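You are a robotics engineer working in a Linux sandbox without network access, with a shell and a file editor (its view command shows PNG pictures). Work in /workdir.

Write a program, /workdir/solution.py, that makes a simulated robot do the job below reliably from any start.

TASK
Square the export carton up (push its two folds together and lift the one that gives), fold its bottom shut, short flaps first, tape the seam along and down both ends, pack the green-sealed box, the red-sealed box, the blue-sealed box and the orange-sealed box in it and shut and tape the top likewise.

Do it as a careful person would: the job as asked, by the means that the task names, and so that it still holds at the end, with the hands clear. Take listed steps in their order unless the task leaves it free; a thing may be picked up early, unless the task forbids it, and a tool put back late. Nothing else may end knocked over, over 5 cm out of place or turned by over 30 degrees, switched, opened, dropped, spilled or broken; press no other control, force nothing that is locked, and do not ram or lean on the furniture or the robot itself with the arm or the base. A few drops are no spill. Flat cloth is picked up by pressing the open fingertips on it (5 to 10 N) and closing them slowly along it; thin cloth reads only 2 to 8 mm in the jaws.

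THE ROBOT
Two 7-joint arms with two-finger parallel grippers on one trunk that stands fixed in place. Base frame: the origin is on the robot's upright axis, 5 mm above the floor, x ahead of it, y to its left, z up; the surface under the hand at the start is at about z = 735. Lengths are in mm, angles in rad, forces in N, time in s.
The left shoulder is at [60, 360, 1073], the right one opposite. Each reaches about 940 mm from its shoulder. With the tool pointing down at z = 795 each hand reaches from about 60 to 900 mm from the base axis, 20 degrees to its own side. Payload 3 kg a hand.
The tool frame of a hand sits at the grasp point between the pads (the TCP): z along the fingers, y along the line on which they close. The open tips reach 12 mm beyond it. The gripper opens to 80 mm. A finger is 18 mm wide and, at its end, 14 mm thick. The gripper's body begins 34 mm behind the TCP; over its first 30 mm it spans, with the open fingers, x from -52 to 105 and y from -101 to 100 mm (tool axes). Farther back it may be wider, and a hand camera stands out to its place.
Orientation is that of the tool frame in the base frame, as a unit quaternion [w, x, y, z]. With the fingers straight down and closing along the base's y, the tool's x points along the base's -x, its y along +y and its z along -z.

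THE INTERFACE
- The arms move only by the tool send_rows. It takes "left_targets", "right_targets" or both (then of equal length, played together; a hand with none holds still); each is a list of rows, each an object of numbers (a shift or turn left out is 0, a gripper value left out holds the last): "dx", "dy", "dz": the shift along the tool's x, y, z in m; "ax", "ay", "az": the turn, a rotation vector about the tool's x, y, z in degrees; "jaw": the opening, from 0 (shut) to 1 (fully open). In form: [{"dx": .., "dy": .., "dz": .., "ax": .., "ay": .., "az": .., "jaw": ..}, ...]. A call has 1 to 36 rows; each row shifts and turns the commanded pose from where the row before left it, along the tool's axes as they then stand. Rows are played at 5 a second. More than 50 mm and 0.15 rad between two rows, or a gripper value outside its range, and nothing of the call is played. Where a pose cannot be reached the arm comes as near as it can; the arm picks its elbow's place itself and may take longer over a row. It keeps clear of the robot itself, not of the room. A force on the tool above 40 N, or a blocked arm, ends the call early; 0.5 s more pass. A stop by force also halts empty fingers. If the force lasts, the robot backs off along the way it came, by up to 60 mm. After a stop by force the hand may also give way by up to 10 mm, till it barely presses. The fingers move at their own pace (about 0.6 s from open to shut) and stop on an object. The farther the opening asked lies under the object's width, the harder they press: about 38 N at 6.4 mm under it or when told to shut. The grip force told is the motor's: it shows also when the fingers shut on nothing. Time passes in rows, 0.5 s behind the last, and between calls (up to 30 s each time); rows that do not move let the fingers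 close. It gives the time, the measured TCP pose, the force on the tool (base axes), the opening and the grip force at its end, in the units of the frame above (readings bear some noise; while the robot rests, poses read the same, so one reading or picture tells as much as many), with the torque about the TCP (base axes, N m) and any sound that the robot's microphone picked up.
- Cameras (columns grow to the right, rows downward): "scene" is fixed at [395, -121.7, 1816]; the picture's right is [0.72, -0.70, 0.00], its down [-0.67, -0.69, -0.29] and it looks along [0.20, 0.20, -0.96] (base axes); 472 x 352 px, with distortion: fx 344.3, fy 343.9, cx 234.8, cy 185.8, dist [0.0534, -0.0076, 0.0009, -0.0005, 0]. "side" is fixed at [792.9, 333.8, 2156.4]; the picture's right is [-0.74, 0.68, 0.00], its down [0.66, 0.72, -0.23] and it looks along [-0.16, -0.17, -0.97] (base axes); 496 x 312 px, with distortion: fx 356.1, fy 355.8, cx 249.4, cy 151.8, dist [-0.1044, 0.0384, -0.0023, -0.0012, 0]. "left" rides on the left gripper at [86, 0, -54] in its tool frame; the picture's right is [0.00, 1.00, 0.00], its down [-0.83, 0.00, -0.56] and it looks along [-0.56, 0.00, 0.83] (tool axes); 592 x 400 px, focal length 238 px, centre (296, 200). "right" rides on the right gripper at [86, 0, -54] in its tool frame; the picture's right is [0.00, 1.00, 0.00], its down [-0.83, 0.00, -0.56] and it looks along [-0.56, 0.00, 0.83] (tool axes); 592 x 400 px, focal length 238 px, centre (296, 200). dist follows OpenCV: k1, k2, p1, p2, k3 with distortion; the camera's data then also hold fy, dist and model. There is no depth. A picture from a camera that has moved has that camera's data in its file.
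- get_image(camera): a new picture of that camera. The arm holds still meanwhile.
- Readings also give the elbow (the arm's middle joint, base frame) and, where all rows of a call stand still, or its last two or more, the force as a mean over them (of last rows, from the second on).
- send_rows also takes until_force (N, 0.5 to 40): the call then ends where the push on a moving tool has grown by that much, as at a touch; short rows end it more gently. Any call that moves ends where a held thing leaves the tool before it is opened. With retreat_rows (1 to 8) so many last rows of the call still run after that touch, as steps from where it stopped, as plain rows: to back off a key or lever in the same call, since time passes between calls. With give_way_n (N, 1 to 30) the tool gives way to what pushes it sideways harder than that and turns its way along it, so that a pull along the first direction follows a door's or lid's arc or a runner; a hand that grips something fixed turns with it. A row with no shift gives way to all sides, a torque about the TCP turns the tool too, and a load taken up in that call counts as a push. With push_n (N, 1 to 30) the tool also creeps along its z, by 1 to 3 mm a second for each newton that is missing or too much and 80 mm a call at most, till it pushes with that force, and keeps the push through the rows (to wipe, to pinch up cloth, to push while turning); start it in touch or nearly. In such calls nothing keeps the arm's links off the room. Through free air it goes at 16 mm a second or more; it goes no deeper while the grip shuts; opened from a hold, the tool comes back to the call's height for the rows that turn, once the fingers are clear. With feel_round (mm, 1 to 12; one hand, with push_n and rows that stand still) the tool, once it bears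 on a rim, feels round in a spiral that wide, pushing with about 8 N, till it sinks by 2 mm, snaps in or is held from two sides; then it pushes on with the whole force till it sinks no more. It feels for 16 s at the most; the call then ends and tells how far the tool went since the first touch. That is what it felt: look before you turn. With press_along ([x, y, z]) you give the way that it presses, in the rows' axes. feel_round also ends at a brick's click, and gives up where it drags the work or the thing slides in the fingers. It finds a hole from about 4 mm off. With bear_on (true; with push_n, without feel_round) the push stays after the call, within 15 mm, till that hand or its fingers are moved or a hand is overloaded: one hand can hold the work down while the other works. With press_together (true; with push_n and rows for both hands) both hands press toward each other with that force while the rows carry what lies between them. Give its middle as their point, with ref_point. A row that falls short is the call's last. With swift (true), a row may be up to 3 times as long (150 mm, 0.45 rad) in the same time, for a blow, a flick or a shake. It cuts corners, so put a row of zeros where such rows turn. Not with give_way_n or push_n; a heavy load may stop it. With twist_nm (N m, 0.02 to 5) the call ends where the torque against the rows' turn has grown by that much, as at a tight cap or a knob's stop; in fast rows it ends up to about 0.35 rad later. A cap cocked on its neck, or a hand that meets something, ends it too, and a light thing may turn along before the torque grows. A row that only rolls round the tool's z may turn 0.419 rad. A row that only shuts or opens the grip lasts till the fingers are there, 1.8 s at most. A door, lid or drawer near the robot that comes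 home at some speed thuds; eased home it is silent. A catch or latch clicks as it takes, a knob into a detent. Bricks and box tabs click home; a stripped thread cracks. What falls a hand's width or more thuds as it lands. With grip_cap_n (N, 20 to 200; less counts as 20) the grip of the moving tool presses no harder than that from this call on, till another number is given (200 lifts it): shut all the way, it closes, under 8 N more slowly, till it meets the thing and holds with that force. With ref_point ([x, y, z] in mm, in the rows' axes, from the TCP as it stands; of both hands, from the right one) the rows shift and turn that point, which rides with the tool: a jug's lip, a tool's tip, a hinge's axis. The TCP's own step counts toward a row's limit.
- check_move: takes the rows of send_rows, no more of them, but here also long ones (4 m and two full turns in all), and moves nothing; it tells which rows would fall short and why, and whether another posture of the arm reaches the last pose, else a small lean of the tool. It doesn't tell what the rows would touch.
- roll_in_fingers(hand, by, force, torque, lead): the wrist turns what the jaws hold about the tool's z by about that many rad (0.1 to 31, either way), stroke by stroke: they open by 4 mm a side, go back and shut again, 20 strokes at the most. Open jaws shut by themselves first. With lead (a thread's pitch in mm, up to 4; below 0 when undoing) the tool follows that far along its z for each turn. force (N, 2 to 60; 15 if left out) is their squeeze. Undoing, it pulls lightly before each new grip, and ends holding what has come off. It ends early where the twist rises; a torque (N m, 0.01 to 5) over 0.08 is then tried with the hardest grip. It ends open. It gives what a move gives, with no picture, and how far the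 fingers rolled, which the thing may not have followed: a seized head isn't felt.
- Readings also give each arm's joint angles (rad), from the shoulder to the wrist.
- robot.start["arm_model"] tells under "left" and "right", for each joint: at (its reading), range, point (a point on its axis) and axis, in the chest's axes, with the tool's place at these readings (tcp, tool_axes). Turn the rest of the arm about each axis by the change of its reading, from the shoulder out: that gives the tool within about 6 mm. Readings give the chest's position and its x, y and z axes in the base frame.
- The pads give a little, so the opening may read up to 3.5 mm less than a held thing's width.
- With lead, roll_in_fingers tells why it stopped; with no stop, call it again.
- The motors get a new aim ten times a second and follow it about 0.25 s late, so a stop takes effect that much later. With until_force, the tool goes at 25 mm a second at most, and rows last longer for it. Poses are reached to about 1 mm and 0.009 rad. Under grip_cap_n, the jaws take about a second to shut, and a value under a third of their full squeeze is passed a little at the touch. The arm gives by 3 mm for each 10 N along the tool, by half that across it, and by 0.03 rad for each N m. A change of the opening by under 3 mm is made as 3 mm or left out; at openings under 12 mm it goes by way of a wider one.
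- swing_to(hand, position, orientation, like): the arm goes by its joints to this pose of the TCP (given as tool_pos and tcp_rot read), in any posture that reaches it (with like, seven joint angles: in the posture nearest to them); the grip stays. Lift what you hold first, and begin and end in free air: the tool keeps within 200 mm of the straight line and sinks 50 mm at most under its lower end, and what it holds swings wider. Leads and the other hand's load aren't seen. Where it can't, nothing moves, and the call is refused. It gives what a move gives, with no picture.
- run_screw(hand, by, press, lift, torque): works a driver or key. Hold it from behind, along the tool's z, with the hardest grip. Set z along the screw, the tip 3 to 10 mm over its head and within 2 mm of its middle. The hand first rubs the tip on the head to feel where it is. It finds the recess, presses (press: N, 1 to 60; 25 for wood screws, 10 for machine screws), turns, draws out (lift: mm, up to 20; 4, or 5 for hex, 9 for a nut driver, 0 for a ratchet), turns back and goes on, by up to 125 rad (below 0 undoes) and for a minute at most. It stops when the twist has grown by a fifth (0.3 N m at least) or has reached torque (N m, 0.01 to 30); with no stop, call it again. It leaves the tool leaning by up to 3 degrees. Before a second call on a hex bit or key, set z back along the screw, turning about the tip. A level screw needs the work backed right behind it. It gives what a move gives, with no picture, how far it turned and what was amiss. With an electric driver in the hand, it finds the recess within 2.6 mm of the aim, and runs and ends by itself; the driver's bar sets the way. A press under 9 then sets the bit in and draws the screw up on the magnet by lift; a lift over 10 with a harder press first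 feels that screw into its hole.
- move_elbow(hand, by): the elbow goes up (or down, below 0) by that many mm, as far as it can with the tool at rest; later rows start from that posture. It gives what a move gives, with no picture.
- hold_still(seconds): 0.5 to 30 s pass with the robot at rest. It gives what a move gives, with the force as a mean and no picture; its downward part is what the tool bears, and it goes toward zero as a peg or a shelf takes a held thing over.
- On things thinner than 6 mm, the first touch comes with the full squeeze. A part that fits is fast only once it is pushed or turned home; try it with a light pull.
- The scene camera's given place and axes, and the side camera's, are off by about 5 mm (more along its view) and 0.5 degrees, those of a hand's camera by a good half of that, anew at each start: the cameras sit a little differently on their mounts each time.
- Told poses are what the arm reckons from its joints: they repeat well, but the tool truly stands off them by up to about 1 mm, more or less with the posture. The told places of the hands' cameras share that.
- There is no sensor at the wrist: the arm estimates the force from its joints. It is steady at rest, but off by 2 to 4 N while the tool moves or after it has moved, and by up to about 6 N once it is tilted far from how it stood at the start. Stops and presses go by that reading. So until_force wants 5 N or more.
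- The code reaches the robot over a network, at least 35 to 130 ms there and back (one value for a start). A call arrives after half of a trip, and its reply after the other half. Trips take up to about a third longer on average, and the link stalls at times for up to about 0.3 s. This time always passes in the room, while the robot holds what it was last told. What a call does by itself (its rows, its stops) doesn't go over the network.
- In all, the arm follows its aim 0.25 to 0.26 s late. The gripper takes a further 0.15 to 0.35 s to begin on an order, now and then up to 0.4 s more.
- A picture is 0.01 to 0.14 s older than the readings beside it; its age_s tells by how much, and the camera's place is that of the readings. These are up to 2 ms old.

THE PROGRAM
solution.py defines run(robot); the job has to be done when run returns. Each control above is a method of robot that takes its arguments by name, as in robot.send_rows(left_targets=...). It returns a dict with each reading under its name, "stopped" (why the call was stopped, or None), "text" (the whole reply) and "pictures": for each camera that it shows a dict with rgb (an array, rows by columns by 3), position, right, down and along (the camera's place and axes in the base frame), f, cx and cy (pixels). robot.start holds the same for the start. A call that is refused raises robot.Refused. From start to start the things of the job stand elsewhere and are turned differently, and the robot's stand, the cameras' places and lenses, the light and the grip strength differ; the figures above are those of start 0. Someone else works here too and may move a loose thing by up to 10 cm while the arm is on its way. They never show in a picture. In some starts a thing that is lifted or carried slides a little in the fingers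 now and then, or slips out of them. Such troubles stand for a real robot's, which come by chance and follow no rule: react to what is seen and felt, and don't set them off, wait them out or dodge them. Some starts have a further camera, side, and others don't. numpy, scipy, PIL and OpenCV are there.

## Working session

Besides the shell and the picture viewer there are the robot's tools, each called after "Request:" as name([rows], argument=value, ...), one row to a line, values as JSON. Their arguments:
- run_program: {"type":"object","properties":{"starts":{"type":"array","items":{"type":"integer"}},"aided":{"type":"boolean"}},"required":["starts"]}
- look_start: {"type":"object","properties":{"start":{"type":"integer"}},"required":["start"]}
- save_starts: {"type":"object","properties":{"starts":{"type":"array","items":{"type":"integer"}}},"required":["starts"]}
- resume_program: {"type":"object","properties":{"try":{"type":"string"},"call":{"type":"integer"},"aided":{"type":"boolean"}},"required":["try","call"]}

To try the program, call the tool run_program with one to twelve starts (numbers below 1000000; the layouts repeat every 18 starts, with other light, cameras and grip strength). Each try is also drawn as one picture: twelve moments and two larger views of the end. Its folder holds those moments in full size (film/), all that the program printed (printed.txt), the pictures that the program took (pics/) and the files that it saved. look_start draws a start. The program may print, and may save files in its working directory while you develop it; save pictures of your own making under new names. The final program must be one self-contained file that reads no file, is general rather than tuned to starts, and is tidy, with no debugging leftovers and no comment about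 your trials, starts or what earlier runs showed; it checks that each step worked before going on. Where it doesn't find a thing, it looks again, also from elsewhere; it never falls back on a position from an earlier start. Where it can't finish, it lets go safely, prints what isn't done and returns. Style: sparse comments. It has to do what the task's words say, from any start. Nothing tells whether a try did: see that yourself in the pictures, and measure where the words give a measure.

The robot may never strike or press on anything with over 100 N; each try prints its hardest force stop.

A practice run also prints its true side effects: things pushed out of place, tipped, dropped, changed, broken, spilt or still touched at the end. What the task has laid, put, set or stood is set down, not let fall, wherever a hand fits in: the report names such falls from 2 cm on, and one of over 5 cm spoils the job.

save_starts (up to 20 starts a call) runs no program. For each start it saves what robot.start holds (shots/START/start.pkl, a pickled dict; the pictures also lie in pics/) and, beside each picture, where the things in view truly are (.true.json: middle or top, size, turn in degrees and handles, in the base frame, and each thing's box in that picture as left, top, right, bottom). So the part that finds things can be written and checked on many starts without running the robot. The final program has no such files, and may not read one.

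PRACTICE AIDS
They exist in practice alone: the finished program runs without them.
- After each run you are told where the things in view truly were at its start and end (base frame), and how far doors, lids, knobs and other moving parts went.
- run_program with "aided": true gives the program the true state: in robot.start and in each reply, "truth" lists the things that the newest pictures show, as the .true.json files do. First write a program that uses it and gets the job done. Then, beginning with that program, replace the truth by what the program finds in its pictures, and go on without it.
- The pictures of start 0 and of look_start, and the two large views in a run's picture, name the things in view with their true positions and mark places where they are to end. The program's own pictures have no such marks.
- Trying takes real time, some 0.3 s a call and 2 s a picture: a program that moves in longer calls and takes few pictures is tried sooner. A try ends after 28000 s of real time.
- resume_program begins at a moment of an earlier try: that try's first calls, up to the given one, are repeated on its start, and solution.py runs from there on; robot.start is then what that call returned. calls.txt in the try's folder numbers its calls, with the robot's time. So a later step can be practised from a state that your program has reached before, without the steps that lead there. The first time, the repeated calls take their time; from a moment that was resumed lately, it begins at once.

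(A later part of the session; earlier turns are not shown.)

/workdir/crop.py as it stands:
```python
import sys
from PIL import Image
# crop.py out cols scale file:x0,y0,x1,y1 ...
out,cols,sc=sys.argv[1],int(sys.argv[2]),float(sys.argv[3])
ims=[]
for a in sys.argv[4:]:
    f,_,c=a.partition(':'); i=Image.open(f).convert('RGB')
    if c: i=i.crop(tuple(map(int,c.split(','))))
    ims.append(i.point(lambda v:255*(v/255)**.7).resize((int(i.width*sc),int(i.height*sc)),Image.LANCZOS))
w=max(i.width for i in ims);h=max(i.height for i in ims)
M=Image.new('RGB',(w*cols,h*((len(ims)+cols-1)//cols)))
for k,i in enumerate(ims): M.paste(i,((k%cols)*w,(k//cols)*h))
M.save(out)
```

View /workdir/v/bottoms150.png

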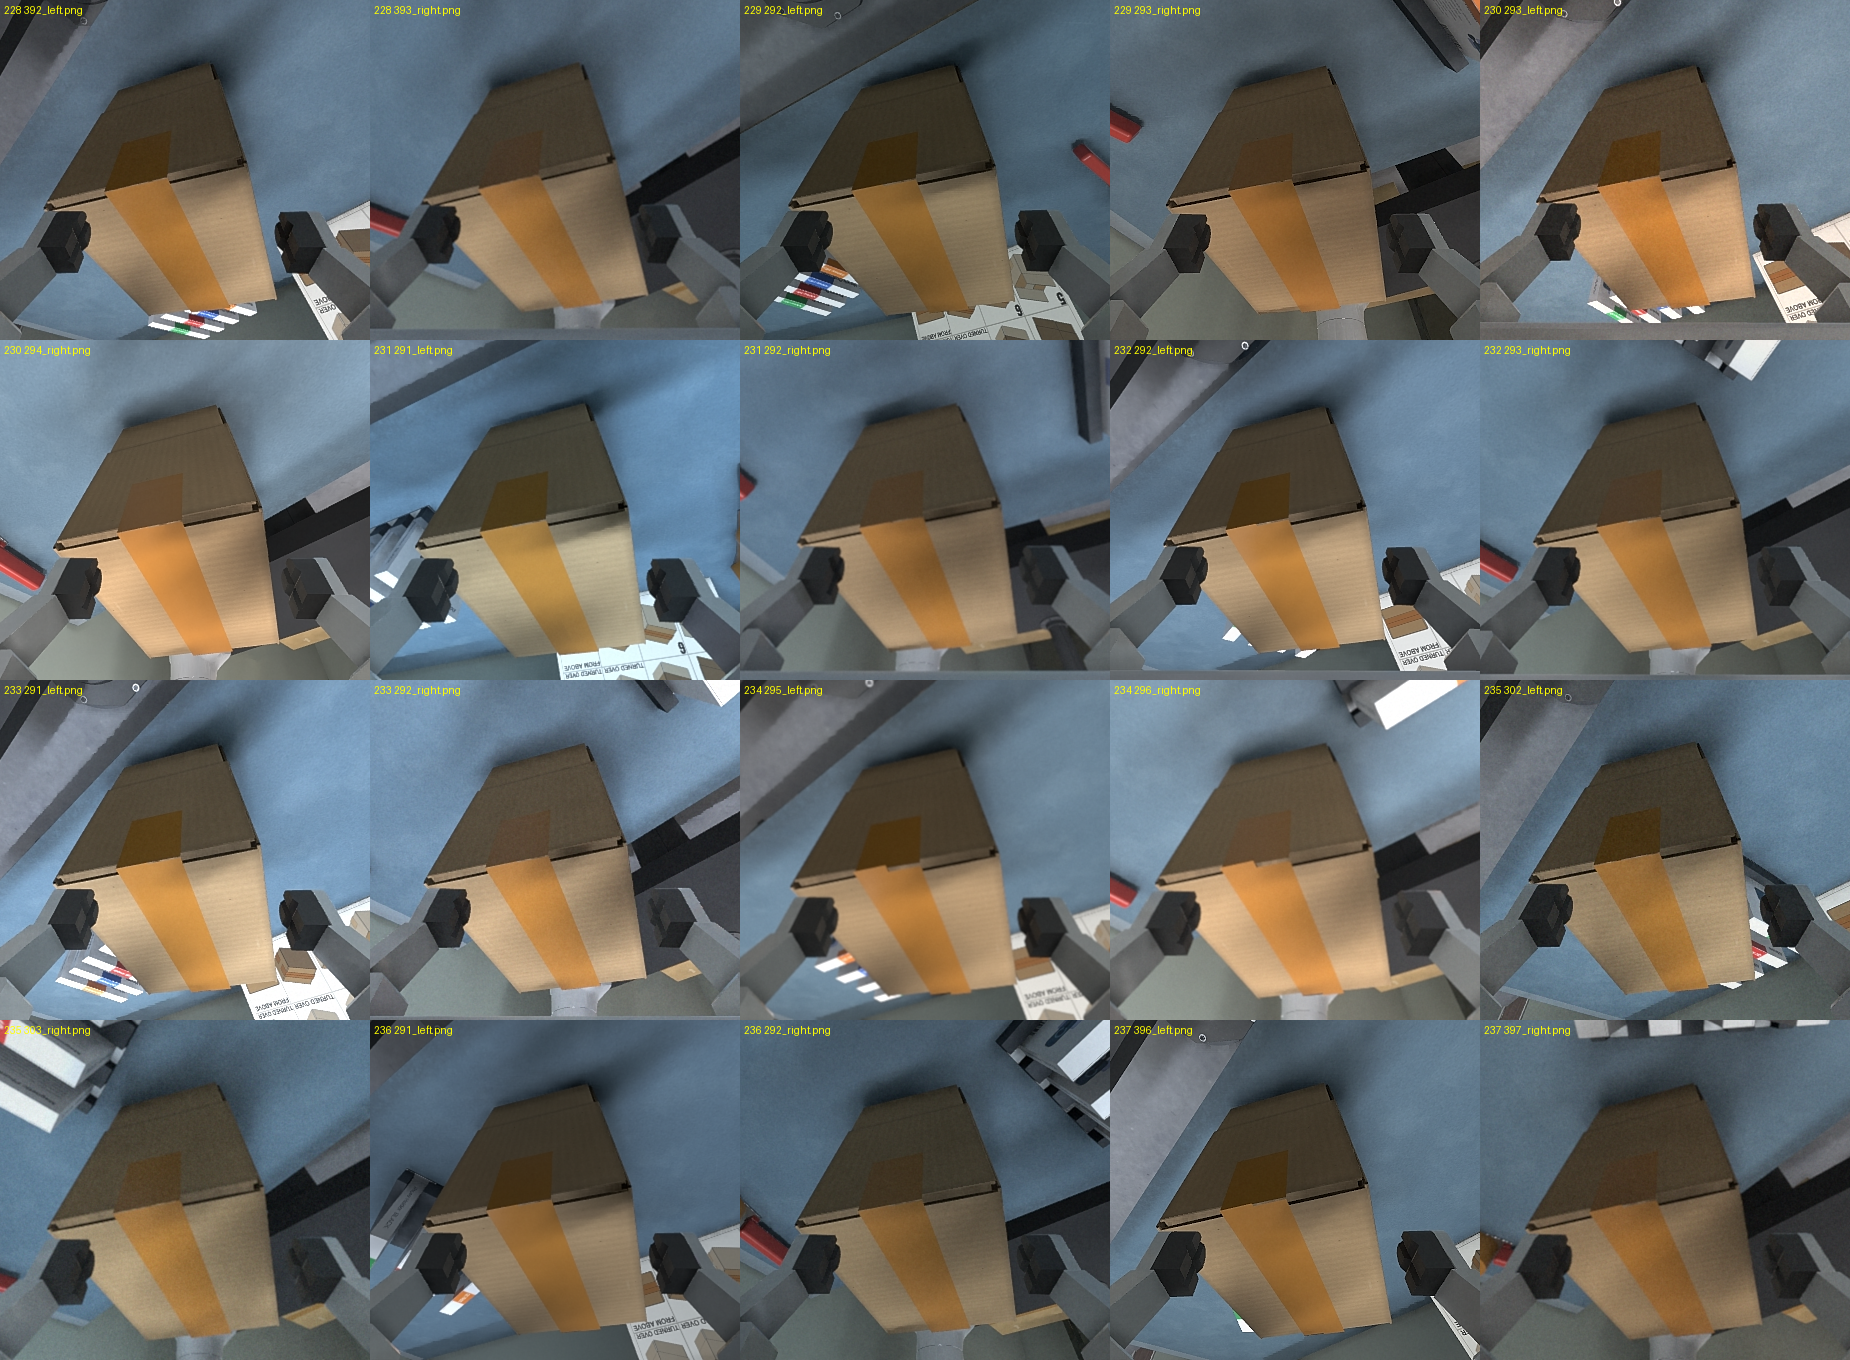

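Request:
run_program(starts=[238,239,240,241,242,243,244,245])

```text
start 238: the program ran to its end; ended at 1055 s after 524 calls; force stops 0; side effects: none; picture: runs/151_start238/film.png
truly, at the start (base frame, mm): green-sealed box middle [700.0, -342.0, 809.0], turned 34.0 degrees; export carton inside top [524.0, 155.0, 820.0], turned -155.0 degrees; red-sealed box middle [670.0, -293.0, 809.0], turned 34.0 degrees; blue-sealed box middle [636.0, -246.0, 809.0], turned 34.0 degrees; orange-sealed box middle [606.0, -196.0, 809.0], turned 34.0 degrees; export carton left wall middle [581.0, 104.0, 750.0], turned to 2.0 degrees (shut 90.0, open 0.0); export carton left top flap middle [627.0, 5.0, 750.0], turned to 0.0 degrees (shut 90.0, open 0.0); export carton left bottom flap middle [534.0, 204.0, 750.0], turned to 0.0 degrees (shut 90.0, open 0.0); ribbed foam stand middle [652.0, -270.0, 759.0], turned 34.0 degrees; export carton front top flap middle [601.0, -12.0, 743.0], turned to 0.0 degrees (shut 90.0, open 0.0); export carton front bottom flap middle [505.0, 195.0, 743.0], turned to 0.0 degrees (shut 90.0, open 0.0); export carton back wall middle [417.0, 29.0, 752.0], turned to 178.0 degrees (shut 90.0, open 0.0); export carton back top flap middle [465.0, -75.0, 752.0], turned to 0.0 degrees (shut 90.0, open 0.0); export carton back bottom flap middle [369.0, 132.0, 752.0], turned to 0.0 degrees (shut 90.0, open 0.0); carton leaflet middle [943.0, 44.0, 874.0], turned -100.0 degrees; export carton right top flap middle [436.0, -84.0, 746.0], turned to -0.0 degrees (shut 90.0, open 0.0)
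truly, at the end (base frame, mm): export carton middle [416.0, -33.0, 819.0], turned 153.0 degrees; green-sealed box middle [482.0, 85.0, 812.0], turned -27.0 degrees; red-sealed box middle [469.0, 64.0, 812.0], turned -27.0 degrees; blue-sealed box middle [457.0, 42.0, 812.0], turned -27.0 degrees; orange-sealed box middle [436.0, 1.0, 812.0], turned -27.0 degrees; export carton back top flap middle [466.0, 71.0, 895.0], turned to 90.2 degrees (shut 90.0, open 0.0); export carton front top flap middle [434.0, 1.0, 894.0], turned to 90.3 degrees (shut 90.0, open 0.0); export carton right top flap middle [389.0, 68.0, 891.0], turned to 89.9 degrees (shut 90.0, open 0.0); export carton left top flap middle [510.0, 3.0, 891.0], turned to 89.9 degrees (shut 90.0, open 0.0); export carton back wall middle [483.0, 105.0, 819.0], turned to 91.5 degrees (shut 90.0, open 0.0); export carton right wall middle [355.0, 85.0, 819.0], turned to 88.5 degrees (shut 90.0, open 0.0); export carton left wall middle [545.0, -13.0, 819.0], turned to 88.5 degrees (shut 90.0, open 0.0); export carton back bottom flap middle [466.0, 71.0, 743.0], turned to 90.0 degrees (shut 90.0, open 0.0); export carton front bottom flap middle [434.0, 1.0, 743.0], turned to 90.0 degrees (shut 90.0, open 0.0); export carton left bottom flap middle [510.0, 3.0, 747.0], turned to 89.7 degrees (shut 90.0, open 0.0); red tape gun middle [664.0, 411.0, 771.0], turned 15.0 degrees
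truly, parts that move: export carton left wall turns from 90 (shut) to 0 (open) degrees: 2 at the start, 2 to 135 on the way, 88.5 at the end; export carton left top flap turns from 90 (shut) to 0 (open) degrees: 0 at the start, 0 to 93.9 on the way, 89.9 at the end; export carton left bottom flap turns from 90 (shut) to 0 (open) degrees: 0 at the start, 0 to 141.5 on the way, 89.7 at the end; export carton front top flap turns from 90 (shut) to 0 (open) degrees: 0 at the start, -91.8 to 90.3 on the way, 90.3 at the end; export carton front bottom flap turns from 90 (shut) to 0 (open) degrees: 0 at the start, -91.4 to 90.3 on the way, 90 at the end; export carton back wall turns from 90 (shut) to 0 (open) degrees: 178 at the start, 45 to 178 on the way, 91.5 at the end; export carton back top flap turns from 90 (shut) to 0 (open) degrees: 0 at the start, -91.4 to 90.3 on the way, 90.2 at the end; export carton back bottom flap turns from 90 (shut) to 0 (open) degrees: 0 at the start, -91.5 to 90.3 on the way, 90 at the end
The carton is packed and taped.

start 239: the program ran to its end; ended at 1135 s after 570 calls; force stops 0; side effects: none; picture: runs/151_start239/film.png
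truly, at the start (base frame, mm): green-sealed box middle [642.0, -141.0, 802.0], turned 147.0 degrees; export carton inside top [571.0, 281.0, 813.0], turned -101.0 degrees; red-sealed box middle [608.0, -188.0, 802.0], turned 147.0 degrees; blue-sealed box middle [578.0, -238.0, 802.0], turned 147.0 degrees; orange-sealed box middle [545.0, -285.0, 802.0], turned 147.0 degrees; export carton back bottom flap middle [500.0, 142.0, 746.0], turned to 0.0 degrees (shut 90.0, open 0.0); export carton front bottom flap middle [528.0, 289.0, 737.0], turned to 0.0 degrees (shut 90.0, open 0.0); export carton right bottom flap middle [499.0, 112.0, 739.0], turned to -0.0 degrees (shut 90.0, open 0.0); export carton left bottom flap middle [537.0, 318.0, 743.0], turned to 0.0 degrees (shut 90.0, open 0.0); export carton back wall middle [612.0, 121.0, 746.0], turned to 178.0 degrees (shut 90.0, open 0.0); export carton right wall middle [607.0, 92.0, 739.0], turned to 2.0 degrees (shut 90.0, open 0.0); export carton left wall middle [645.0, 298.0, 743.0], turned to 2.0 degrees (shut 90.0, open 0.0); ribbed foam stand middle [594.0, -214.0, 752.0], turned 147.0 degrees; export carton back top flap middle [724.0, 101.0, 746.0], turned to 0.0 degrees (shut 90.0, open 0.0); export carton right top flap middle [715.0, 72.0, 739.0], turned to -0.0 degrees (shut 90.0, open 0.0); export carton left top flap middle [753.0, 278.0, 743.0], turned to 0.0 degrees (shut 90.0, open 0.0)
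truly, at the end (base frame, mm): export carton middle [415.0, -29.0, 812.0], turned 152.0 degrees; green-sealed box middle [482.0, 91.0, 805.0], turned 152.0 degrees; export carton inside top [451.0, 39.0, 743.0], turned 152.0 degrees; red-sealed box middle [469.0, 70.0, 805.0], turned 152.0 degrees; blue-sealed box middle [458.0, 47.0, 805.0], turned 152.0 degrees; orange-sealed box middle [435.0, 4.0, 805.0], turned 153.0 degrees; export carton front top flap middle [433.0, 5.0, 888.0], turned to 90.3 degrees (shut 90.0, open 0.0); export carton back top flap middle [465.0, 76.0, 888.0], turned to 90.1 degrees (shut 90.0, open 0.0); export carton left top flap middle [510.0, 8.0, 884.0], turned to 90.0 degrees (shut 90.0, open 0.0); export carton right top flap middle [389.0, 73.0, 884.0], turned to 90.0 degrees (shut 90.0, open 0.0); export carton back wall middle [483.0, 109.0, 812.0], turned to 91.8 degrees (shut 90.0, open 0.0); export carton left wall middle [544.0, -9.0, 812.0], turned to 88.2 degrees (shut 90.0, open 0.0); export carton right wall middle [355.0, 90.0, 812.0], turned to 88.2 degrees (shut 90.0, open 0.0); export carton front bottom flap middle [433.0, 5.0, 737.0], turned to 90.0 degrees (shut 90.0, open 0.0); export carton back bottom flap middle [465.0, 76.0, 737.0], turned to 90.0 degrees (shut 90.0, open 0.0); export carton left bottom flap middle [510.0, 8.0, 740.0], turned to 89.7 degrees (shut 90.0, open 0.0)
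truly, parts that move: export carton back bottom flap turns from 90 (shut) to 0 (open) degrees: 0 at the start, -92.2 to 90.3 on the way, 90 at the end; export carton front bottom flap turns from 90 (shut) to 0 (open) degrees: 0 at the start, -91.7 to 90.3 on the way, 90 at the end; export carton right bottom flap turns from 90 (shut) to 0 (open) degrees: -0 at the start, -0 to 141 on the way, 89.8 at the end; export carton left bottom flap turns from 90 (shut) to 0 (open) degrees: 0 at the start, 0 to 143.7 on the way, 89.7 at the end; export carton back wall turns from 90 (shut) to 0 (open) degrees: 178 at the start, 45 to 178 on the way, 91.8 at the end; export carton right wall turns from 90 (shut) to 0 (open) degrees: 2 at the start, 2 to 88.3 on the way, 88.2 at the end; export carton left wall turns from 90 (shut) to 0 (open) degrees: 2 at the start, 2 to 135 on the way, 88.2 at the end; export carton back top flap turns from 90 (shut) to 0 (open) degrees: 0 at the start, -91.5 to 90.3 on the way, 90.1 at the end
Trying to pack the green-sealed box: stopped in row 6 (right hand): the held thing left the tool; the commanded pose is now the measured one
Trying to pack the green-sealed box: stopped in row 5 (right hand): the held thing left the tool; the commanded pose is now the measured one
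The carton is packed and taped.

start 240: the program ran to its end; ended at 1107 s after 520 calls; force stops 0; side effects: none; picture: runs/151_start240/film.png
truly, at the start (base frame, mm): green-sealed box middle [840.0, 66.0, 814.0], turned 176.0 degrees; export carton inside top [631.0, 143.0, 826.0], turned 177.0 degrees; red-sealed box middle [834.0, 9.0, 814.0], turned 176.0 degrees; blue-sealed box middle [831.0, -49.0, 814.0], turned 176.0 degrees; orange-sealed box middle [825.0, -107.0, 814.0], turned 176.0 degrees; export carton left bottom flap middle [663.0, 182.0, 755.0], turned to 0.0 degrees (shut 90.0, open 0.0); export carton front bottom flap middle [633.0, 187.0, 749.0], turned to 0.0 degrees (shut 90.0, open 0.0); export carton back bottom flap middle [484.0, 196.0, 758.0], turned to 0.0 degrees (shut 90.0, open 0.0); export carton left wall middle [657.0, 72.0, 755.0], turned to 2.0 degrees (shut 90.0, open 0.0); export carton back wall middle [477.0, 82.0, 758.0], turned to 178.0 degrees (shut 90.0, open 0.0); red tape gun middle [819.0, 391.0, 776.0], turned -1.0 degrees; export carton left top flap middle [651.0, -38.0, 755.0], turned to 0.0 degrees (shut 90.0, open 0.0); export carton front top flap middle [620.0, -40.0, 749.0], turned to 0.0 degrees (shut 90.0, open 0.0)
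truly, at the end (base frame, mm): export carton middle [496.0, -45.0, 825.0], turned 169.0 degrees; green-sealed box middle [524.0, 90.0, 818.0], turned -12.0 degrees; export carton inside top [511.0, 30.0, 755.0], turned 169.0 degrees; red-sealed box middle [515.0, 67.0, 818.0], turned -12.0 degrees; blue-sealed box middle [516.0, 40.0, 818.0], turned -12.0 degrees; orange-sealed box middle [508.0, -8.0, 818.0], turned -12.0 degrees; export carton front top flap middle [504.0, -8.0, 900.0], turned to 90.2 degrees (shut 90.0, open 0.0); export carton back top flap middle [516.0, 68.0, 900.0], turned to 90.2 degrees (shut 90.0, open 0.0); export carton left top flap middle [577.0, 17.0, 896.0], turned to 89.9 degrees (shut 90.0, open 0.0); export carton right top flap middle [442.0, 44.0, 896.0], turned to 89.9 degrees (shut 90.0, open 0.0); export carton back wall middle [523.0, 106.0, 825.0], turned to 91.1 degrees (shut 90.0, open 0.0); export carton left wall middle [614.0, 10.0, 825.0], turned to 88.9 degrees (shut 90.0, open 0.0); export carton right wall middle [405.0, 51.0, 825.0], turned to 88.9 degrees (shut 90.0, open 0.0); export carton front bottom flap middle [504.0, -8.0, 749.0], turned to 90.0 degrees (shut 90.0, open 0.0); export carton back bottom flap middle [516.0, 68.0, 749.0], turned to 90.0 degrees (shut 90.0, open 0.0); export carton left bottom flap middle [577.0, 17.0, 753.0], turned to 89.7 degrees (shut 90.0, open 0.0)
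truly, parts that move: export carton left bottom flap turns from 90 (shut) to 0 (open) degrees: 0 at the start, 0 to 140.2 on the way, 89.7 at the end; export carton front bottom flap turns from 90 (shut) to 0 (open) degrees: 0 at the start, -91.4 to 90.3 on the way, 90 at the end; export carton back bottom flap turns from 90 (shut) to 0 (open) degrees: 0 at the start, -91.9 to 90.3 on the way, 90 at the end; export carton left wall turns from 90 (shut) to 0 (open) degrees: 2 at the start, 2 to 135 on the way, 88.9 at the end; export carton back wall turns from 90 (shut) to 0 (open) degrees: 178 at the start, 45 to 178 on the way, 91.1 at the end; export carton left top flap turns from 90 (shut) to 0 (open) degrees: 0 at the start, 0 to 93.7 on the way, 89.9 at the end; export carton front top flap turns from 90 (shut) to 0 (open) degrees: 0 at the start, -91.1 to 90.3 on the way, 90.2 at the end; export carton back top flap turns from 90 (shut) to 0 (open) degrees: 0 at the start, -91.5 to 90.3 on the way, 90.2 at the end
The carton is packed and taped.

start 241: the program ran to its end; ended at 1110 s after 545 calls; force stops 0; side effects: none; picture: runs/151_start241/film.png
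truly, at the start (base frame, mm): green-sealed box middle [684.0, -241.0, 817.0], turned 103.0 degrees; export carton inside top [646.0, 157.0, 828.0], turned 166.0 degrees; red-sealed box middle [627.0, -252.0, 817.0], turned 103.0 degrees; blue-sealed box middle [571.0, -267.0, 817.0], turned 103.0 degrees; orange-sealed box middle [514.0, -277.0, 817.0], turned 103.0 degrees; export carton left bottom flap middle [685.0, 189.0, 758.0], turned to 0.0 degrees (shut 90.0, open 0.0); export carton front bottom flap middle [657.0, 200.0, 751.0], turned to 0.0 degrees (shut 90.0, open 0.0); export carton left wall middle [658.0, 83.0, 758.0], turned to 2.0 degrees (shut 90.0, open 0.0); export carton back bottom flap middle [512.0, 237.0, 760.0], turned to 0.0 degrees (shut 90.0, open 0.0); carton leaflet middle [927.0, 57.0, 882.0], turned -83.0 degrees; ribbed foam stand middle [599.0, -260.0, 766.0], turned 103.0 degrees; export carton back wall middle [484.0, 127.0, 760.0], turned to 178.0 degrees (shut 90.0, open 0.0); export carton left top flap middle [631.0, -24.0, 758.0], turned to 0.0 degrees (shut 90.0, open 0.0); red tape gun middle [573.0, 388.0, 778.0], turned 17.0 degrees; export carton front top flap middle [601.0, -20.0, 751.0], turned to 0.0 degrees (shut 90.0, open 0.0); export carton back top flap middle [456.0, 17.0, 760.0], turned to 0.0 degrees (shut 90.0, open 0.0)
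truly, at the end (base frame, mm): export carton middle [436.0, -39.0, 827.0], turned 169.0 degrees; green-sealed box middle [468.0, 95.0, 820.0], turned 168.0 degrees; export carton inside top [451.0, 36.0, 757.0], turned 169.0 degrees; red-sealed box middle [462.0, 70.0, 820.0], turned 168.0 degrees; blue-sealed box middle [456.0, 45.0, 820.0], turned 168.0 degrees; orange-sealed box middle [447.0, 0.0, 820.0], turned 168.0 degrees; export carton front top flap middle [444.0, -2.0, 902.0], turned to 90.3 degrees (shut 90.0, open 0.0); export carton back top flap middle [459.0, 74.0, 902.0], turned to 90.2 degrees (shut 90.0, open 0.0); export carton right top flap middle [384.0, 50.0, 899.0], turned to 90.0 degrees (shut 90.0, open 0.0); export carton left top flap middle [519.0, 23.0, 899.0], turned to 90.0 degrees (shut 90.0, open 0.0); export carton back wall middle [466.0, 112.0, 827.0], turned to 90.2 degrees (shut 90.0, open 0.0); export carton right wall middle [346.0, 57.0, 827.0], turned to 89.8 degrees (shut 90.0, open 0.0); export carton left wall middle [556.0, 16.0, 827.0], turned to 89.8 degrees (shut 90.0, open 0.0); export carton back bottom flap middle [459.0, 74.0, 751.0], turned to 90.0 degrees (shut 90.0, open 0.0); export carton left bottom flap middle [519.0, 23.0, 755.0], turned to 89.7 degrees (shut 90.0, open 0.0); red tape gun middle [578.0, 390.0, 778.0], turned 18.0 degrees
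truly, parts that move: export carton left bottom flap turns from 90 (shut) to 0 (open) degrees: 0 at the start, 0 to 140.3 on the way, 89.7 at the end; export carton front bottom flap turns from 90 (shut) to 0 (open) degrees: 0 at the start, -92 to 90.3 on the way, 90 at the end; export carton left wall turns from 90 (shut) to 0 (open) degrees: 2 at the start, 2 to 135 on the way, 89.8 at the end; export carton back bottom flap turns from 90 (shut) to 0 (open) degrees: 0 at the start, -92.3 to 90.3 on the way, 90 at the end; export carton back wall turns from 90 (shut) to 0 (open) degrees: 178 at the start, 45 to 178 on the way, 90.2 at the end; export carton left top flap turns from 90 (shut) to 0 (open) degrees: 0 at the start, 0 to 95 on the way, 90 at the end; export carton front top flap turns from 90 (shut) to 0 (open) degrees: 0 at the start, -91.1 to 90.3 on the way, 90.3 at the end; export carton back top flap turns from 90 (shut) to 0 (open) degrees: 0 at the start, -91.6 to 90.3 on the way, 90.2 at the end
The carton is packed and taped.

start 242: the program ran to its end; ended at 1056 s after 520 calls; force stops 0; side effects: none; picture: runs/151_start242/film.png
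truly, at the start (base frame, mm): green-sealed box middle [700.0, -84.0, 807.0], turned 167.0 degrees; export carton inside top [590.0, 284.0, 818.0], turned -116.0 degrees; red-sealed box middle [684.0, -140.0, 807.0], turned 167.0 degrees; blue-sealed box middle [673.0, -197.0, 807.0], turned 167.0 degrees; orange-sealed box middle [658.0, -253.0, 807.0], turned 167.0 degrees; export carton back bottom flap middle [485.0, 168.0, 750.0], turned to 0.0 degrees (shut 90.0, open 0.0); export carton left bottom flap middle [567.0, 328.0, 748.0], turned to 0.0 degrees (shut 90.0, open 0.0); export carton front bottom flap middle [550.0, 303.0, 741.0], turned to 0.0 degrees (shut 90.0, open 0.0); export carton back wall middle [588.0, 118.0, 750.0], turned to 178.0 degrees (shut 90.0, open 0.0); export carton left wall middle [666.0, 281.0, 748.0], turned to 2.0 degrees (shut 90.0, open 0.0); ribbed foam stand middle [680.0, -169.0, 756.0], turned 167.0 degrees; export carton right wall middle [575.0, 91.0, 744.0], turned to 2.0 degrees (shut 90.0, open 0.0); export carton left top flap middle [765.0, 233.0, 748.0], turned to 0.0 degrees (shut 90.0, open 0.0); export carton back top flap middle [690.0, 69.0, 750.0], turned to 0.0 degrees (shut 90.0, open 0.0); export carton front top flap middle [755.0, 204.0, 741.0], turned to 0.0 degrees (shut 90.0, open 0.0)
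truly, at the end (base frame, mm): export carton middle [413.0, -40.0, 817.0], turned 153.0 degrees; green-sealed box middle [479.0, 80.0, 810.0], turned 152.0 degrees; export carton inside top [448.0, 28.0, 747.0], turned 153.0 degrees; red-sealed box middle [465.0, 59.0, 810.0], turned 153.0 degrees; export carton front top flap middle [430.0, -6.0, 892.0], turned to 90.3 degrees (shut 90.0, open 0.0); export carton back top flap middle [464.0, 64.0, 892.0], turned to 90.2 degrees (shut 90.0, open 0.0); export carton left top flap middle [508.0, -3.0, 889.0], turned to 90.0 degrees (shut 90.0, open 0.0); export carton right top flap middle [386.0, 61.0, 889.0], turned to 90.0 degrees (shut 90.0, open 0.0); export carton back wall middle [482.0, 97.0, 817.0], turned to 90.8 degrees (shut 90.0, open 0.0); export carton left wall middle [542.0, -20.0, 817.0], turned to 89.2 degrees (shut 90.0, open 0.0); export carton right wall middle [352.0, 78.0, 817.0], turned to 89.2 degrees (shut 90.0, open 0.0); export carton back bottom flap middle [464.0, 64.0, 741.0], turned to 90.0 degrees (shut 90.0, open 0.0); export carton front bottom flap middle [430.0, -6.0, 741.0], turned to 90.0 degrees (shut 90.0, open 0.0); export carton left bottom flap middle [508.0, -3.0, 745.0], turned to 89.7 degrees (shut 90.0, open 0.0); ribbed foam stand middle [680.0, -169.0, 756.0], turned 167.0 degrees
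truly, parts that move: export carton back bottom flap turns from 90 (shut) to 0 (open) degrees: 0 at the start, -91.7 to 90.3 on the way, 90 at the end; export carton left bottom flap turns from 90 (shut) to 0 (open) degrees: 0 at the start, 0 to 140.3 on the way, 89.7 at the end; export carton front bottom flap turns from 90 (shut) to 0 (open) degrees: 0 at the start, -90.9 to 90.3 on the way, 90 at the end; export carton back wall turns from 90 (shut) to 0 (open) degrees: 178 at the start, 45 to 178 on the way, 90.8 at the end; export carton left wall turns from 90 (shut) to 0 (open) degrees: 2 at the start, 2 to 135 on the way, 89.2 at the end; export carton right wall turns from 90 (shut) to 0 (open) degrees: 2 at the start, 2 to 89.4 on the way, 89.2 at the end; export carton left top flap turns from 90 (shut) to 0 (open) degrees: 0 at the start, 0 to 94.4 on the way, 90 at the end; export carton back top flap turns from 90 (shut) to 0 (open) degrees: 0 at the start, -91.1 to 90.3 on the way, 90.2 at the end
The carton is packed and taped.

start 243: the program ran to its end; ended at 1051 s after 504 calls; force stops 0; side effects: none; picture: runs/151_start243/film.png
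truly, at the start (base frame, mm): green-sealed box middle [757.0, -89.0, 798.0], turned -164.0 degrees; export carton inside top [470.0, 300.0, 809.0], turned -124.0 degrees; red-sealed box middle [770.0, -145.0, 798.0], turned -164.0 degrees; blue-sealed box middle [788.0, -200.0, 798.0], turned -164.0 degrees; orange-sealed box middle [802.0, -257.0, 798.0], turned -164.0 degrees; export carton left wall middle [545.0, 286.0, 739.0], turned to 2.0 degrees (shut 90.0, open 0.0); export carton left top flap middle [636.0, 225.0, 739.0], turned to 0.0 degrees (shut 90.0, open 0.0); export carton front top flap middle [622.0, 198.0, 733.0], turned to 0.0 degrees (shut 90.0, open 0.0); export carton left bottom flap middle [453.0, 347.0, 739.0], turned to 0.0 degrees (shut 90.0, open 0.0); export carton front bottom flap middle [433.0, 324.0, 733.0], turned to 0.0 degrees (shut 90.0, open 0.0); red tape gun middle [691.0, 525.0, 760.0], turned -9.0 degrees; export carton back wall middle [444.0, 137.0, 742.0], turned to 178.0 degrees (shut 90.0, open 0.0); export carton back top flap middle [539.0, 73.0, 742.0], turned to 0.0 degrees (shut 90.0, open 0.0); export carton right wall middle [427.0, 111.0, 735.0], turned to 2.0 degrees (shut 90.0, open 0.0); export carton right top flap middle [519.0, 50.0, 735.0], turned to -0.0 degrees (shut 90.0, open 0.0); export carton back bottom flap middle [350.0, 200.0, 742.0], turned to 0.0 degrees (shut 90.0, open 0.0)
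truly, at the end (base frame, mm): export carton middle [482.0, -42.0, 808.0], turned 167.0 degrees; green-sealed box middle [516.0, 88.0, 801.0], turned -13.0 degrees; export carton inside top [500.0, 33.0, 739.0], turned 167.0 degrees; red-sealed box middle [512.0, 64.0, 801.0], turned -13.0 degrees; blue-sealed box middle [507.0, 40.0, 801.0], turned -13.0 degrees; orange-sealed box middle [495.0, -5.0, 801.0], turned -13.0 degrees; export carton front top flap middle [491.0, -5.0, 884.0], turned to 90.2 degrees (shut 90.0, open 0.0); export carton back top flap middle [506.0, 71.0, 884.0], turned to 90.2 degrees (shut 90.0, open 0.0); export carton left top flap middle [565.0, 17.0, 880.0], turned to 89.9 degrees (shut 90.0, open 0.0); export carton right top flap middle [432.0, 50.0, 880.0], turned to 89.9 degrees (shut 90.0, open 0.0); export carton back wall middle [515.0, 108.0, 808.0], turned to 91.0 degrees (shut 90.0, open 0.0); export carton left wall middle [603.0, 9.0, 808.0], turned to 89.0 degrees (shut 90.0, open 0.0); export carton right wall middle [395.0, 58.0, 808.0], turned to 89.0 degrees (shut 90.0, open 0.0); export carton front bottom flap middle [491.0, -5.0, 733.0], turned to 90.0 degrees (shut 90.0, open 0.0); export carton back bottom flap middle [506.0, 71.0, 733.0], turned to 90.0 degrees (shut 90.0, open 0.0); export carton left bottom flap middle [565.0, 17.0, 736.0], turned to 89.7 degrees (shut 90.0, open 0.0)
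truly, parts that move: export carton left wall turns from 90 (shut) to 0 (open) degrees: 2 at the start, 2 to 135 on the way, 89 at the end; export carton left top flap turns from 90 (shut) to 0 (open) degrees: 0 at the start, 0 to 95.3 on the way, 89.9 at the end; export carton front top flap turns from 90 (shut) to 0 (open) degrees: 0 at the start, -91.2 to 90.3 on the way, 90.2 at the end; export carton left bottom flap turns from 90 (shut) to 0 (open) degrees: 0 at the start, 0 to 142.1 on the way, 89.7 at the end; export carton front bottom flap turns from 90 (shut) to 0 (open) degrees: 0 at the start, -92.1 to 90.3 on the way, 90 at the end; export carton back wall turns from 90 (shut) to 0 (open) degrees: 178 at the start, 45 to 178 on the way, 91 at the end; export carton back top flap turns from 90 (shut) to 0 (open) degrees: 0 at the start, -91.3 to 90.3 on the way, 90.2 at the end; export carton right wall turns from 90 (shut) to 0 (open) degrees: 2 at the start, 2 to 135 on the way, 89 at the end
The carton is packed and taped.

start 244: the program ran to its end; ended at 1082 s after 519 calls; force stops 0; side effects: none; picture: runs/151_start244/film.png
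truly, at the start (base frame, mm): green-sealed box middle [592.0, -68.0, 811.0], turned -148.0 degrees; export carton inside top [525.0, 267.0, 822.0], turned -149.0 degrees; red-sealed box middle [621.0, -118.0, 811.0], turned -148.0 degrees; blue-sealed box middle [654.0, -166.0, 811.0], turned -148.0 degrees; orange-sealed box middle [683.0, -216.0, 811.0], turned -148.0 degrees; ribbed foam stand middle [638.0, -141.0, 761.0], turned -148.0 degrees; export carton left bottom flap middle [530.0, 318.0, 752.0], turned to 0.0 degrees (shut 90.0, open 0.0); export carton left wall middle [587.0, 223.0, 752.0], turned to 2.0 degrees (shut 90.0, open 0.0); export carton front bottom flap middle [502.0, 305.0, 746.0], turned to 0.0 degrees (shut 90.0, open 0.0); export carton back bottom flap middle [374.0, 228.0, 755.0], turned to 0.0 degrees (shut 90.0, open 0.0); export carton left top flap middle [643.0, 129.0, 752.0], turned to 0.0 degrees (shut 90.0, open 0.0); export carton back wall middle [432.0, 131.0, 755.0], turned to 178.0 degrees (shut 90.0, open 0.0); export carton front top flap middle [619.0, 110.0, 746.0], turned to 0.0 degrees (shut 90.0, open 0.0); export carton back top flap middle [491.0, 33.0, 755.0], turned to 0.0 degrees (shut 90.0, open 0.0); export carton right top flap middle [463.0, 21.0, 748.0], turned to -0.0 degrees (shut 90.0, open 0.0); red tape gun middle [625.0, 583.0, 773.0], turned 11.0 degrees
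truly, at the end (base frame, mm): export carton middle [445.0, 77.0, 821.0], turned 168.0 degrees; green-sealed box middle [478.0, 209.0, 814.0], turned 168.0 degrees; red-sealed box middle [471.0, 185.0, 814.0], turned -12.0 degrees; blue-sealed box middle [465.0, 161.0, 814.0], turned -12.0 degrees; orange-sealed box middle [457.0, 113.0, 814.0], turned 168.0 degrees; export carton front top flap middle [453.0, 114.0, 897.0], turned to 90.2 degrees (shut 90.0, open 0.0); export carton back top flap middle [467.0, 190.0, 897.0], turned to 90.2 degrees (shut 90.0, open 0.0); export carton left top flap middle [527.0, 138.0, 893.0], turned to 89.9 degrees (shut 90.0, open 0.0); export carton right top flap middle [393.0, 166.0, 893.0], turned to 89.9 degrees (shut 90.0, open 0.0); export carton back wall middle [475.0, 227.0, 821.0], turned to 90.7 degrees (shut 90.0, open 0.0); export carton right wall middle [355.0, 174.0, 821.0], turned to 89.3 degrees (shut 90.0, open 0.0); export carton left wall middle [564.0, 130.0, 821.0], turned to 89.3 degrees (shut 90.0, open 0.0); export carton back bottom flap middle [467.0, 190.0, 746.0], turned to 90.0 degrees (shut 90.0, open 0.0); export carton front bottom flap middle [453.0, 114.0, 746.0], turned to 90.0 degrees (shut 90.0, open 0.0); export carton left bottom flap middle [527.0, 138.0, 749.0], turned to 89.7 degrees (shut 90.0, open 0.0); ribbed foam stand middle [638.0, -141.0, 761.0], turned -148.0 degrees
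truly, parts that move: export carton left bottom flap turns from 90 (shut) to 0 (open) degrees: 0 at the start, 0 to 143.6 on the way, 89.7 at the end; export carton left wall turns from 90 (shut) to 0 (open) degrees: 2 at the start, 2 to 135 on the way, 89.3 at the end; export carton front bottom flap turns from 90 (shut) to 0 (open) degrees: 0 at the start, -91 to 90.3 on the way, 90 at the end; export carton back bottom flap turns from 90 (shut) to 0 (open) degrees: 0 at the start, -91.9 to 90.3 on the way, 90 at the end; export carton left top flap turns from 90 (shut) to 0 (open) degrees: 0 at the start, 0 to 93.6 on the way, 89.9 at the end; export carton back wall turns from 90 (shut) to 0 (open) degrees: 178 at the start, 45 to 178 on the way, 90.7 at the end; export carton front top flap turns from 90 (shut) to 0 (open) degrees: 0 at the start, -90.8 to 90.3 on the way, 90.2 at the end; export carton back top flap turns from 90 (shut) to 0 (open) degrees: 0 at the start, -91.1 to 90.3 on the way, 90.2 at the end
The carton is packed and taped.

start 245: the program ran to its end; ended at 1113 s after 522 calls; force stops 0; side effects: none; picture: runs/151_start245/film.png
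truly, at the start (base frame, mm): green-sealed box middle [574.0, -50.0, 806.0], turned -149.0 degrees; export carton inside top [523.0, 294.0, 817.0], turned -87.0 degrees; red-sealed box middle [602.0, -100.0, 806.0], turned -149.0 degrees; blue-sealed box middle [634.0, -149.0, 806.0], turned -149.0 degrees; orange-sealed box middle [662.0, -200.0, 806.0], turned -149.0 degrees; export carton left bottom flap middle [481.0, 322.0, 747.0], turned to 0.0 degrees (shut 90.0, open 0.0); export carton left wall middle [591.0, 327.0, 747.0], turned to 2.0 degrees (shut 90.0, open 0.0); export carton front bottom flap middle [479.0, 291.0, 740.0], turned to 0.0 degrees (shut 90.0, open 0.0); export carton left top flap middle [701.0, 332.0, 747.0], turned to 0.0 degrees (shut 90.0, open 0.0); export carton front top flap middle [706.0, 302.0, 740.0], turned to 0.0 degrees (shut 90.0, open 0.0); export carton back bottom flap middle [486.0, 142.0, 750.0], turned to 0.0 degrees (shut 90.0, open 0.0); ribbed foam stand middle [619.0, -124.0, 756.0], turned -149.0 degrees; export carton back wall middle [600.0, 147.0, 750.0], turned to 178.0 degrees (shut 90.0, open 0.0); export carton right bottom flap middle [491.0, 112.0, 743.0], turned to -0.0 degrees (shut 90.0, open 0.0); export carton right wall middle [601.0, 117.0, 743.0], turned to 2.0 degrees (shut 90.0, open 0.0); export carton back top flap middle [714.0, 153.0, 750.0], turned to 0.0 degrees (shut 90.0, open 0.0)
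truly, at the end (base frame, mm): export carton middle [474.0, 92.0, 816.0], turned 171.0 degrees; green-sealed box middle [500.0, 226.0, 809.0], turned -9.0 degrees; red-sealed box middle [493.0, 201.0, 809.0], turned -9.0 degrees; blue-sealed box middle [490.0, 176.0, 809.0], turned -9.0 degrees; orange-sealed box middle [484.0, 130.0, 809.0], turned -10.0 degrees; export carton front top flap middle [480.0, 130.0, 892.0], turned to 90.2 degrees (shut 90.0, open 0.0); export carton back top flap middle [489.0, 207.0, 892.0], turned to 90.2 degrees (shut 90.0, open 0.0); export carton left top flap middle [552.0, 157.0, 888.0], turned to 89.9 degrees (shut 90.0, open 0.0); export carton right top flap middle [417.0, 179.0, 888.0], turned to 89.9 degrees (shut 90.0, open 0.0); export carton back wall middle [495.0, 244.0, 816.0], turned to 90.9 degrees (shut 90.0, open 0.0); export carton left wall middle [590.0, 152.0, 816.0], turned to 89.1 degrees (shut 90.0, open 0.0); export carton right wall middle [379.0, 185.0, 816.0], turned to 89.1 degrees (shut 90.0, open 0.0); export carton front bottom flap middle [480.0, 130.0, 740.0], turned to 90.0 degrees (shut 90.0, open 0.0); export carton back bottom flap middle [489.0, 207.0, 740.0], turned to 90.0 degrees (shut 90.0, open 0.0); export carton left bottom flap middle [552.0, 157.0, 744.0], turned to 89.7 degrees (shut 90.0, open 0.0); ribbed foam stand middle [619.0, -124.0, 756.0], turned -149.0 degrees
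truly, parts that move: export carton left bottom flap turns from 90 (shut) to 0 (open) degrees: 0 at the start, 0 to 140 on the way, 89.7 at the end; export carton left wall turns from 90 (shut) to 0 (open) degrees: 2 at the start, 2 to 135 on the way, 89.1 at the end; export carton front bottom flap turns from 90 (shut) to 0 (open) degrees: 0 at the start, -91.3 to 90.3 on the way, 90 at the end; export carton left top flap turns from 90 (shut) to 0 (open) degrees: 0 at the start, 0 to 94.4 on the way, 89.9 at the end; export carton front top flap turns from 90 (shut) to 0 (open) degrees: 0 at the start, -91.2 to 90.3 on the way, 90.2 at the end; export carton back bottom flap turns from 90 (shut) to 0 (open) degrees: 0 at the start, -91.4 to 90.3 on the way, 90 at the end; export carton back wall turns from 90 (shut) to 0 (open) degrees: 178 at the start, 45 to 178 on the way, 90.9 at the end; export carton right bottom flap turns from 90 (shut) to 0 (open) degrees: -0 at the start, -0.1 to 142.1 on the way, 89.8 at the end
The carton is packed and taped.
```

```bash
cd /workdir && python3 dev/ends.py 151 bottom v/bottoms151.png && python3 dev/ends.py 151 top v/tops151.png >/dev/null; ls runs/151_start242/pics/*.png | sed 's/.*\///' | tr '\n' ' '; echo; for d in runs/150_* runs/151_*; do echo "$d: $(tr '\n' '|' < $d/printed.txt | cut -c1-420)"; done; cmp solution.py final_v5.py && cmp solution.py runs/151_start245/solution.py && echo same
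```

```text
runs/151_start238 [(12, 53), (291, 74), (573, 0)]
runs/151_start239 [(12, 60), (291, 74), (619, 0)]
runs/151_start240 [(13, 46), (294, 74), (569, 0)]
runs/151_start241 [(12, 43), (319, 73), (594, 0)]
runs/151_start242 [(291, 74), (568, 0)]
runs/151_start243 [(13, 64), (277, 75), (551, 0)]
runs/151_start244 [(13, 51), (292, 74), (566, 0)]
runs/151_start245 [(12, 56), (295, 74), (572, 0)]
000_left.png 000_right.png 000_scene.png 000_side.png 004_left.png 005_right.png 008_left.png 009_right.png 011_left.png 012_right.png 017_left.png 018_right.png 028_left.png 032_left.png 040_right.png 044_right.png 053_left.png 054_right.png 059_left.png 060_right.png 073_left.png 074_right.png 079_left.png 080_right.png 117_left.png 118_right.png 126_right.png 143_left.png 144_right.png 154_left.png 155_right.png 159_left.png 160_right.png 164_left.png 165_right.png 173_left.png 174_right.png 178_left.png 179_right.png 192_left.png 193_right.png 197_left.png 198_right.png 201_left.png 204_right.png 209_left.png 213_left.png 215_left.png 218_left.png 274_left.png 280_left.png 286_left.png 287_right.png 291_left.png 292_right.png 301_left.png 302_right.png 319_left.png 320_right.png 324_left.png 325_right.png 335_left.png 336_right.png 343_right.png 350_left.png 360_right.png 366_right.png 374_left.png 384_right.png 390_right.png 397_left.png 407_right.png 413_right.png 420_left.png 430_right.png 434_left.png 435_right.png 438_left.png 439_right.png 447_left.png 448_right.png 452_left.png 453_right.png 467_left.png 468_right.png 472_left.png 473_right.png 477_left.png 480_right.png 484_left.png 488_left.png 490_left.png 493_left.png 551_left.png 556_left.png 563_left.png 564_right.png 568_left.png 569_right.png 
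runs/150_start228: Trying to tape the bottom: stopped (left hand): the held thing left the tool; the commanded pose is now the measured one|The carton is packed and taped.|
runs/150_start229: The carton is packed and taped.|
runs/150_start230: Trying to pack the green-sealed box: stopped in row 6 (right hand): the held thing left the tool; the commanded pose is now the measured one|The carton is packed and taped.|
runs/150_start231: The carton is packed and taped.|
runs/150_start232: The carton is packed and taped.|
runs/150_start233: The carton is packed and taped.|
runs/150_start234: The carton is packed and taped.|
runs/150_start235: The carton is packed and taped.|
runs/150_start236: The carton is packed and taped.|
runs/150_start237: Trying to tape the bottom: stopped (left hand): the held thing left the tool; the commanded pose is now the measured one|Trying to tape the top: the tape does not stick to the carton's end|Trying to tape the top: the tape does not stick to the seam|Trying to tape the top: the tape does not stick to the carton's end|The carton is packed and taped.|
runs/151_start238: The carton is packed and taped.|
runs/151_start239: Trying to pack the green-sealed box: stopped in row 6 (right hand): the held thing left the tool; the commanded pose is now the measured one|Trying to pack the green-sealed box: stopped in row 5 (right hand): the held thing left the tool; the commanded pose is now the measured one|The carton is packed and taped.|
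runs/151_start240: The carton is packed and taped.|
runs/151_start241: The carton is packed and taped.|
runs/151_start242: The carton is packed and taped.|
runs/151_start243: The carton is packed and taped.|
runs/151_start244: The carton is packed and taped.|
runs/151_start245: The carton is packed and taped.|
same
```

View /workdir/runs/151_start239/film.png

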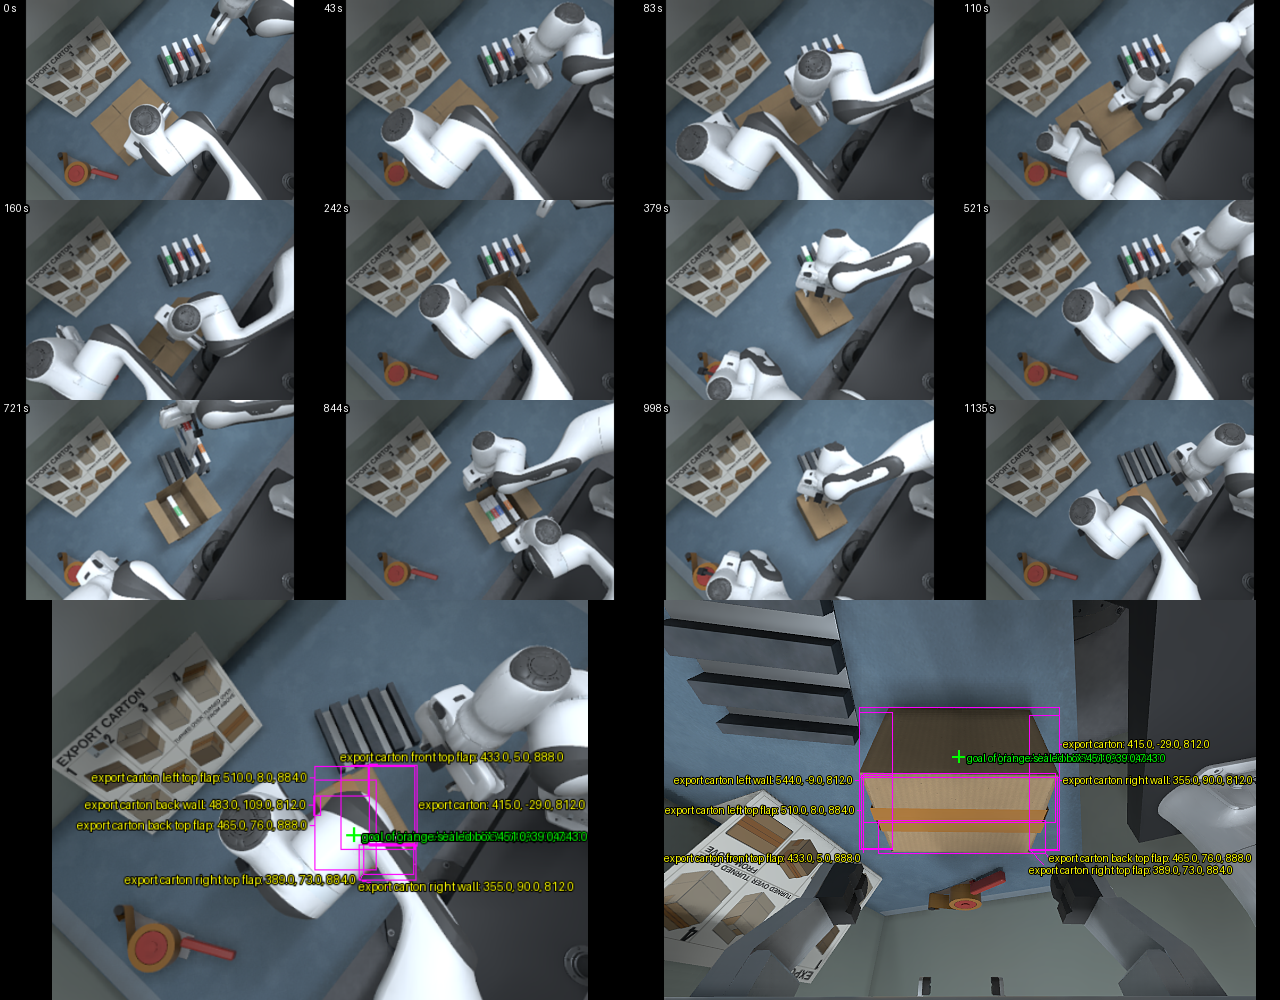

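```bash
cd /workdir && python3 crop.py v/chk242.png 2 1.0 runs/151_start242/pics/430_right.png runs/151_start242/pics/434_left.png
```

```text
(no output)
```

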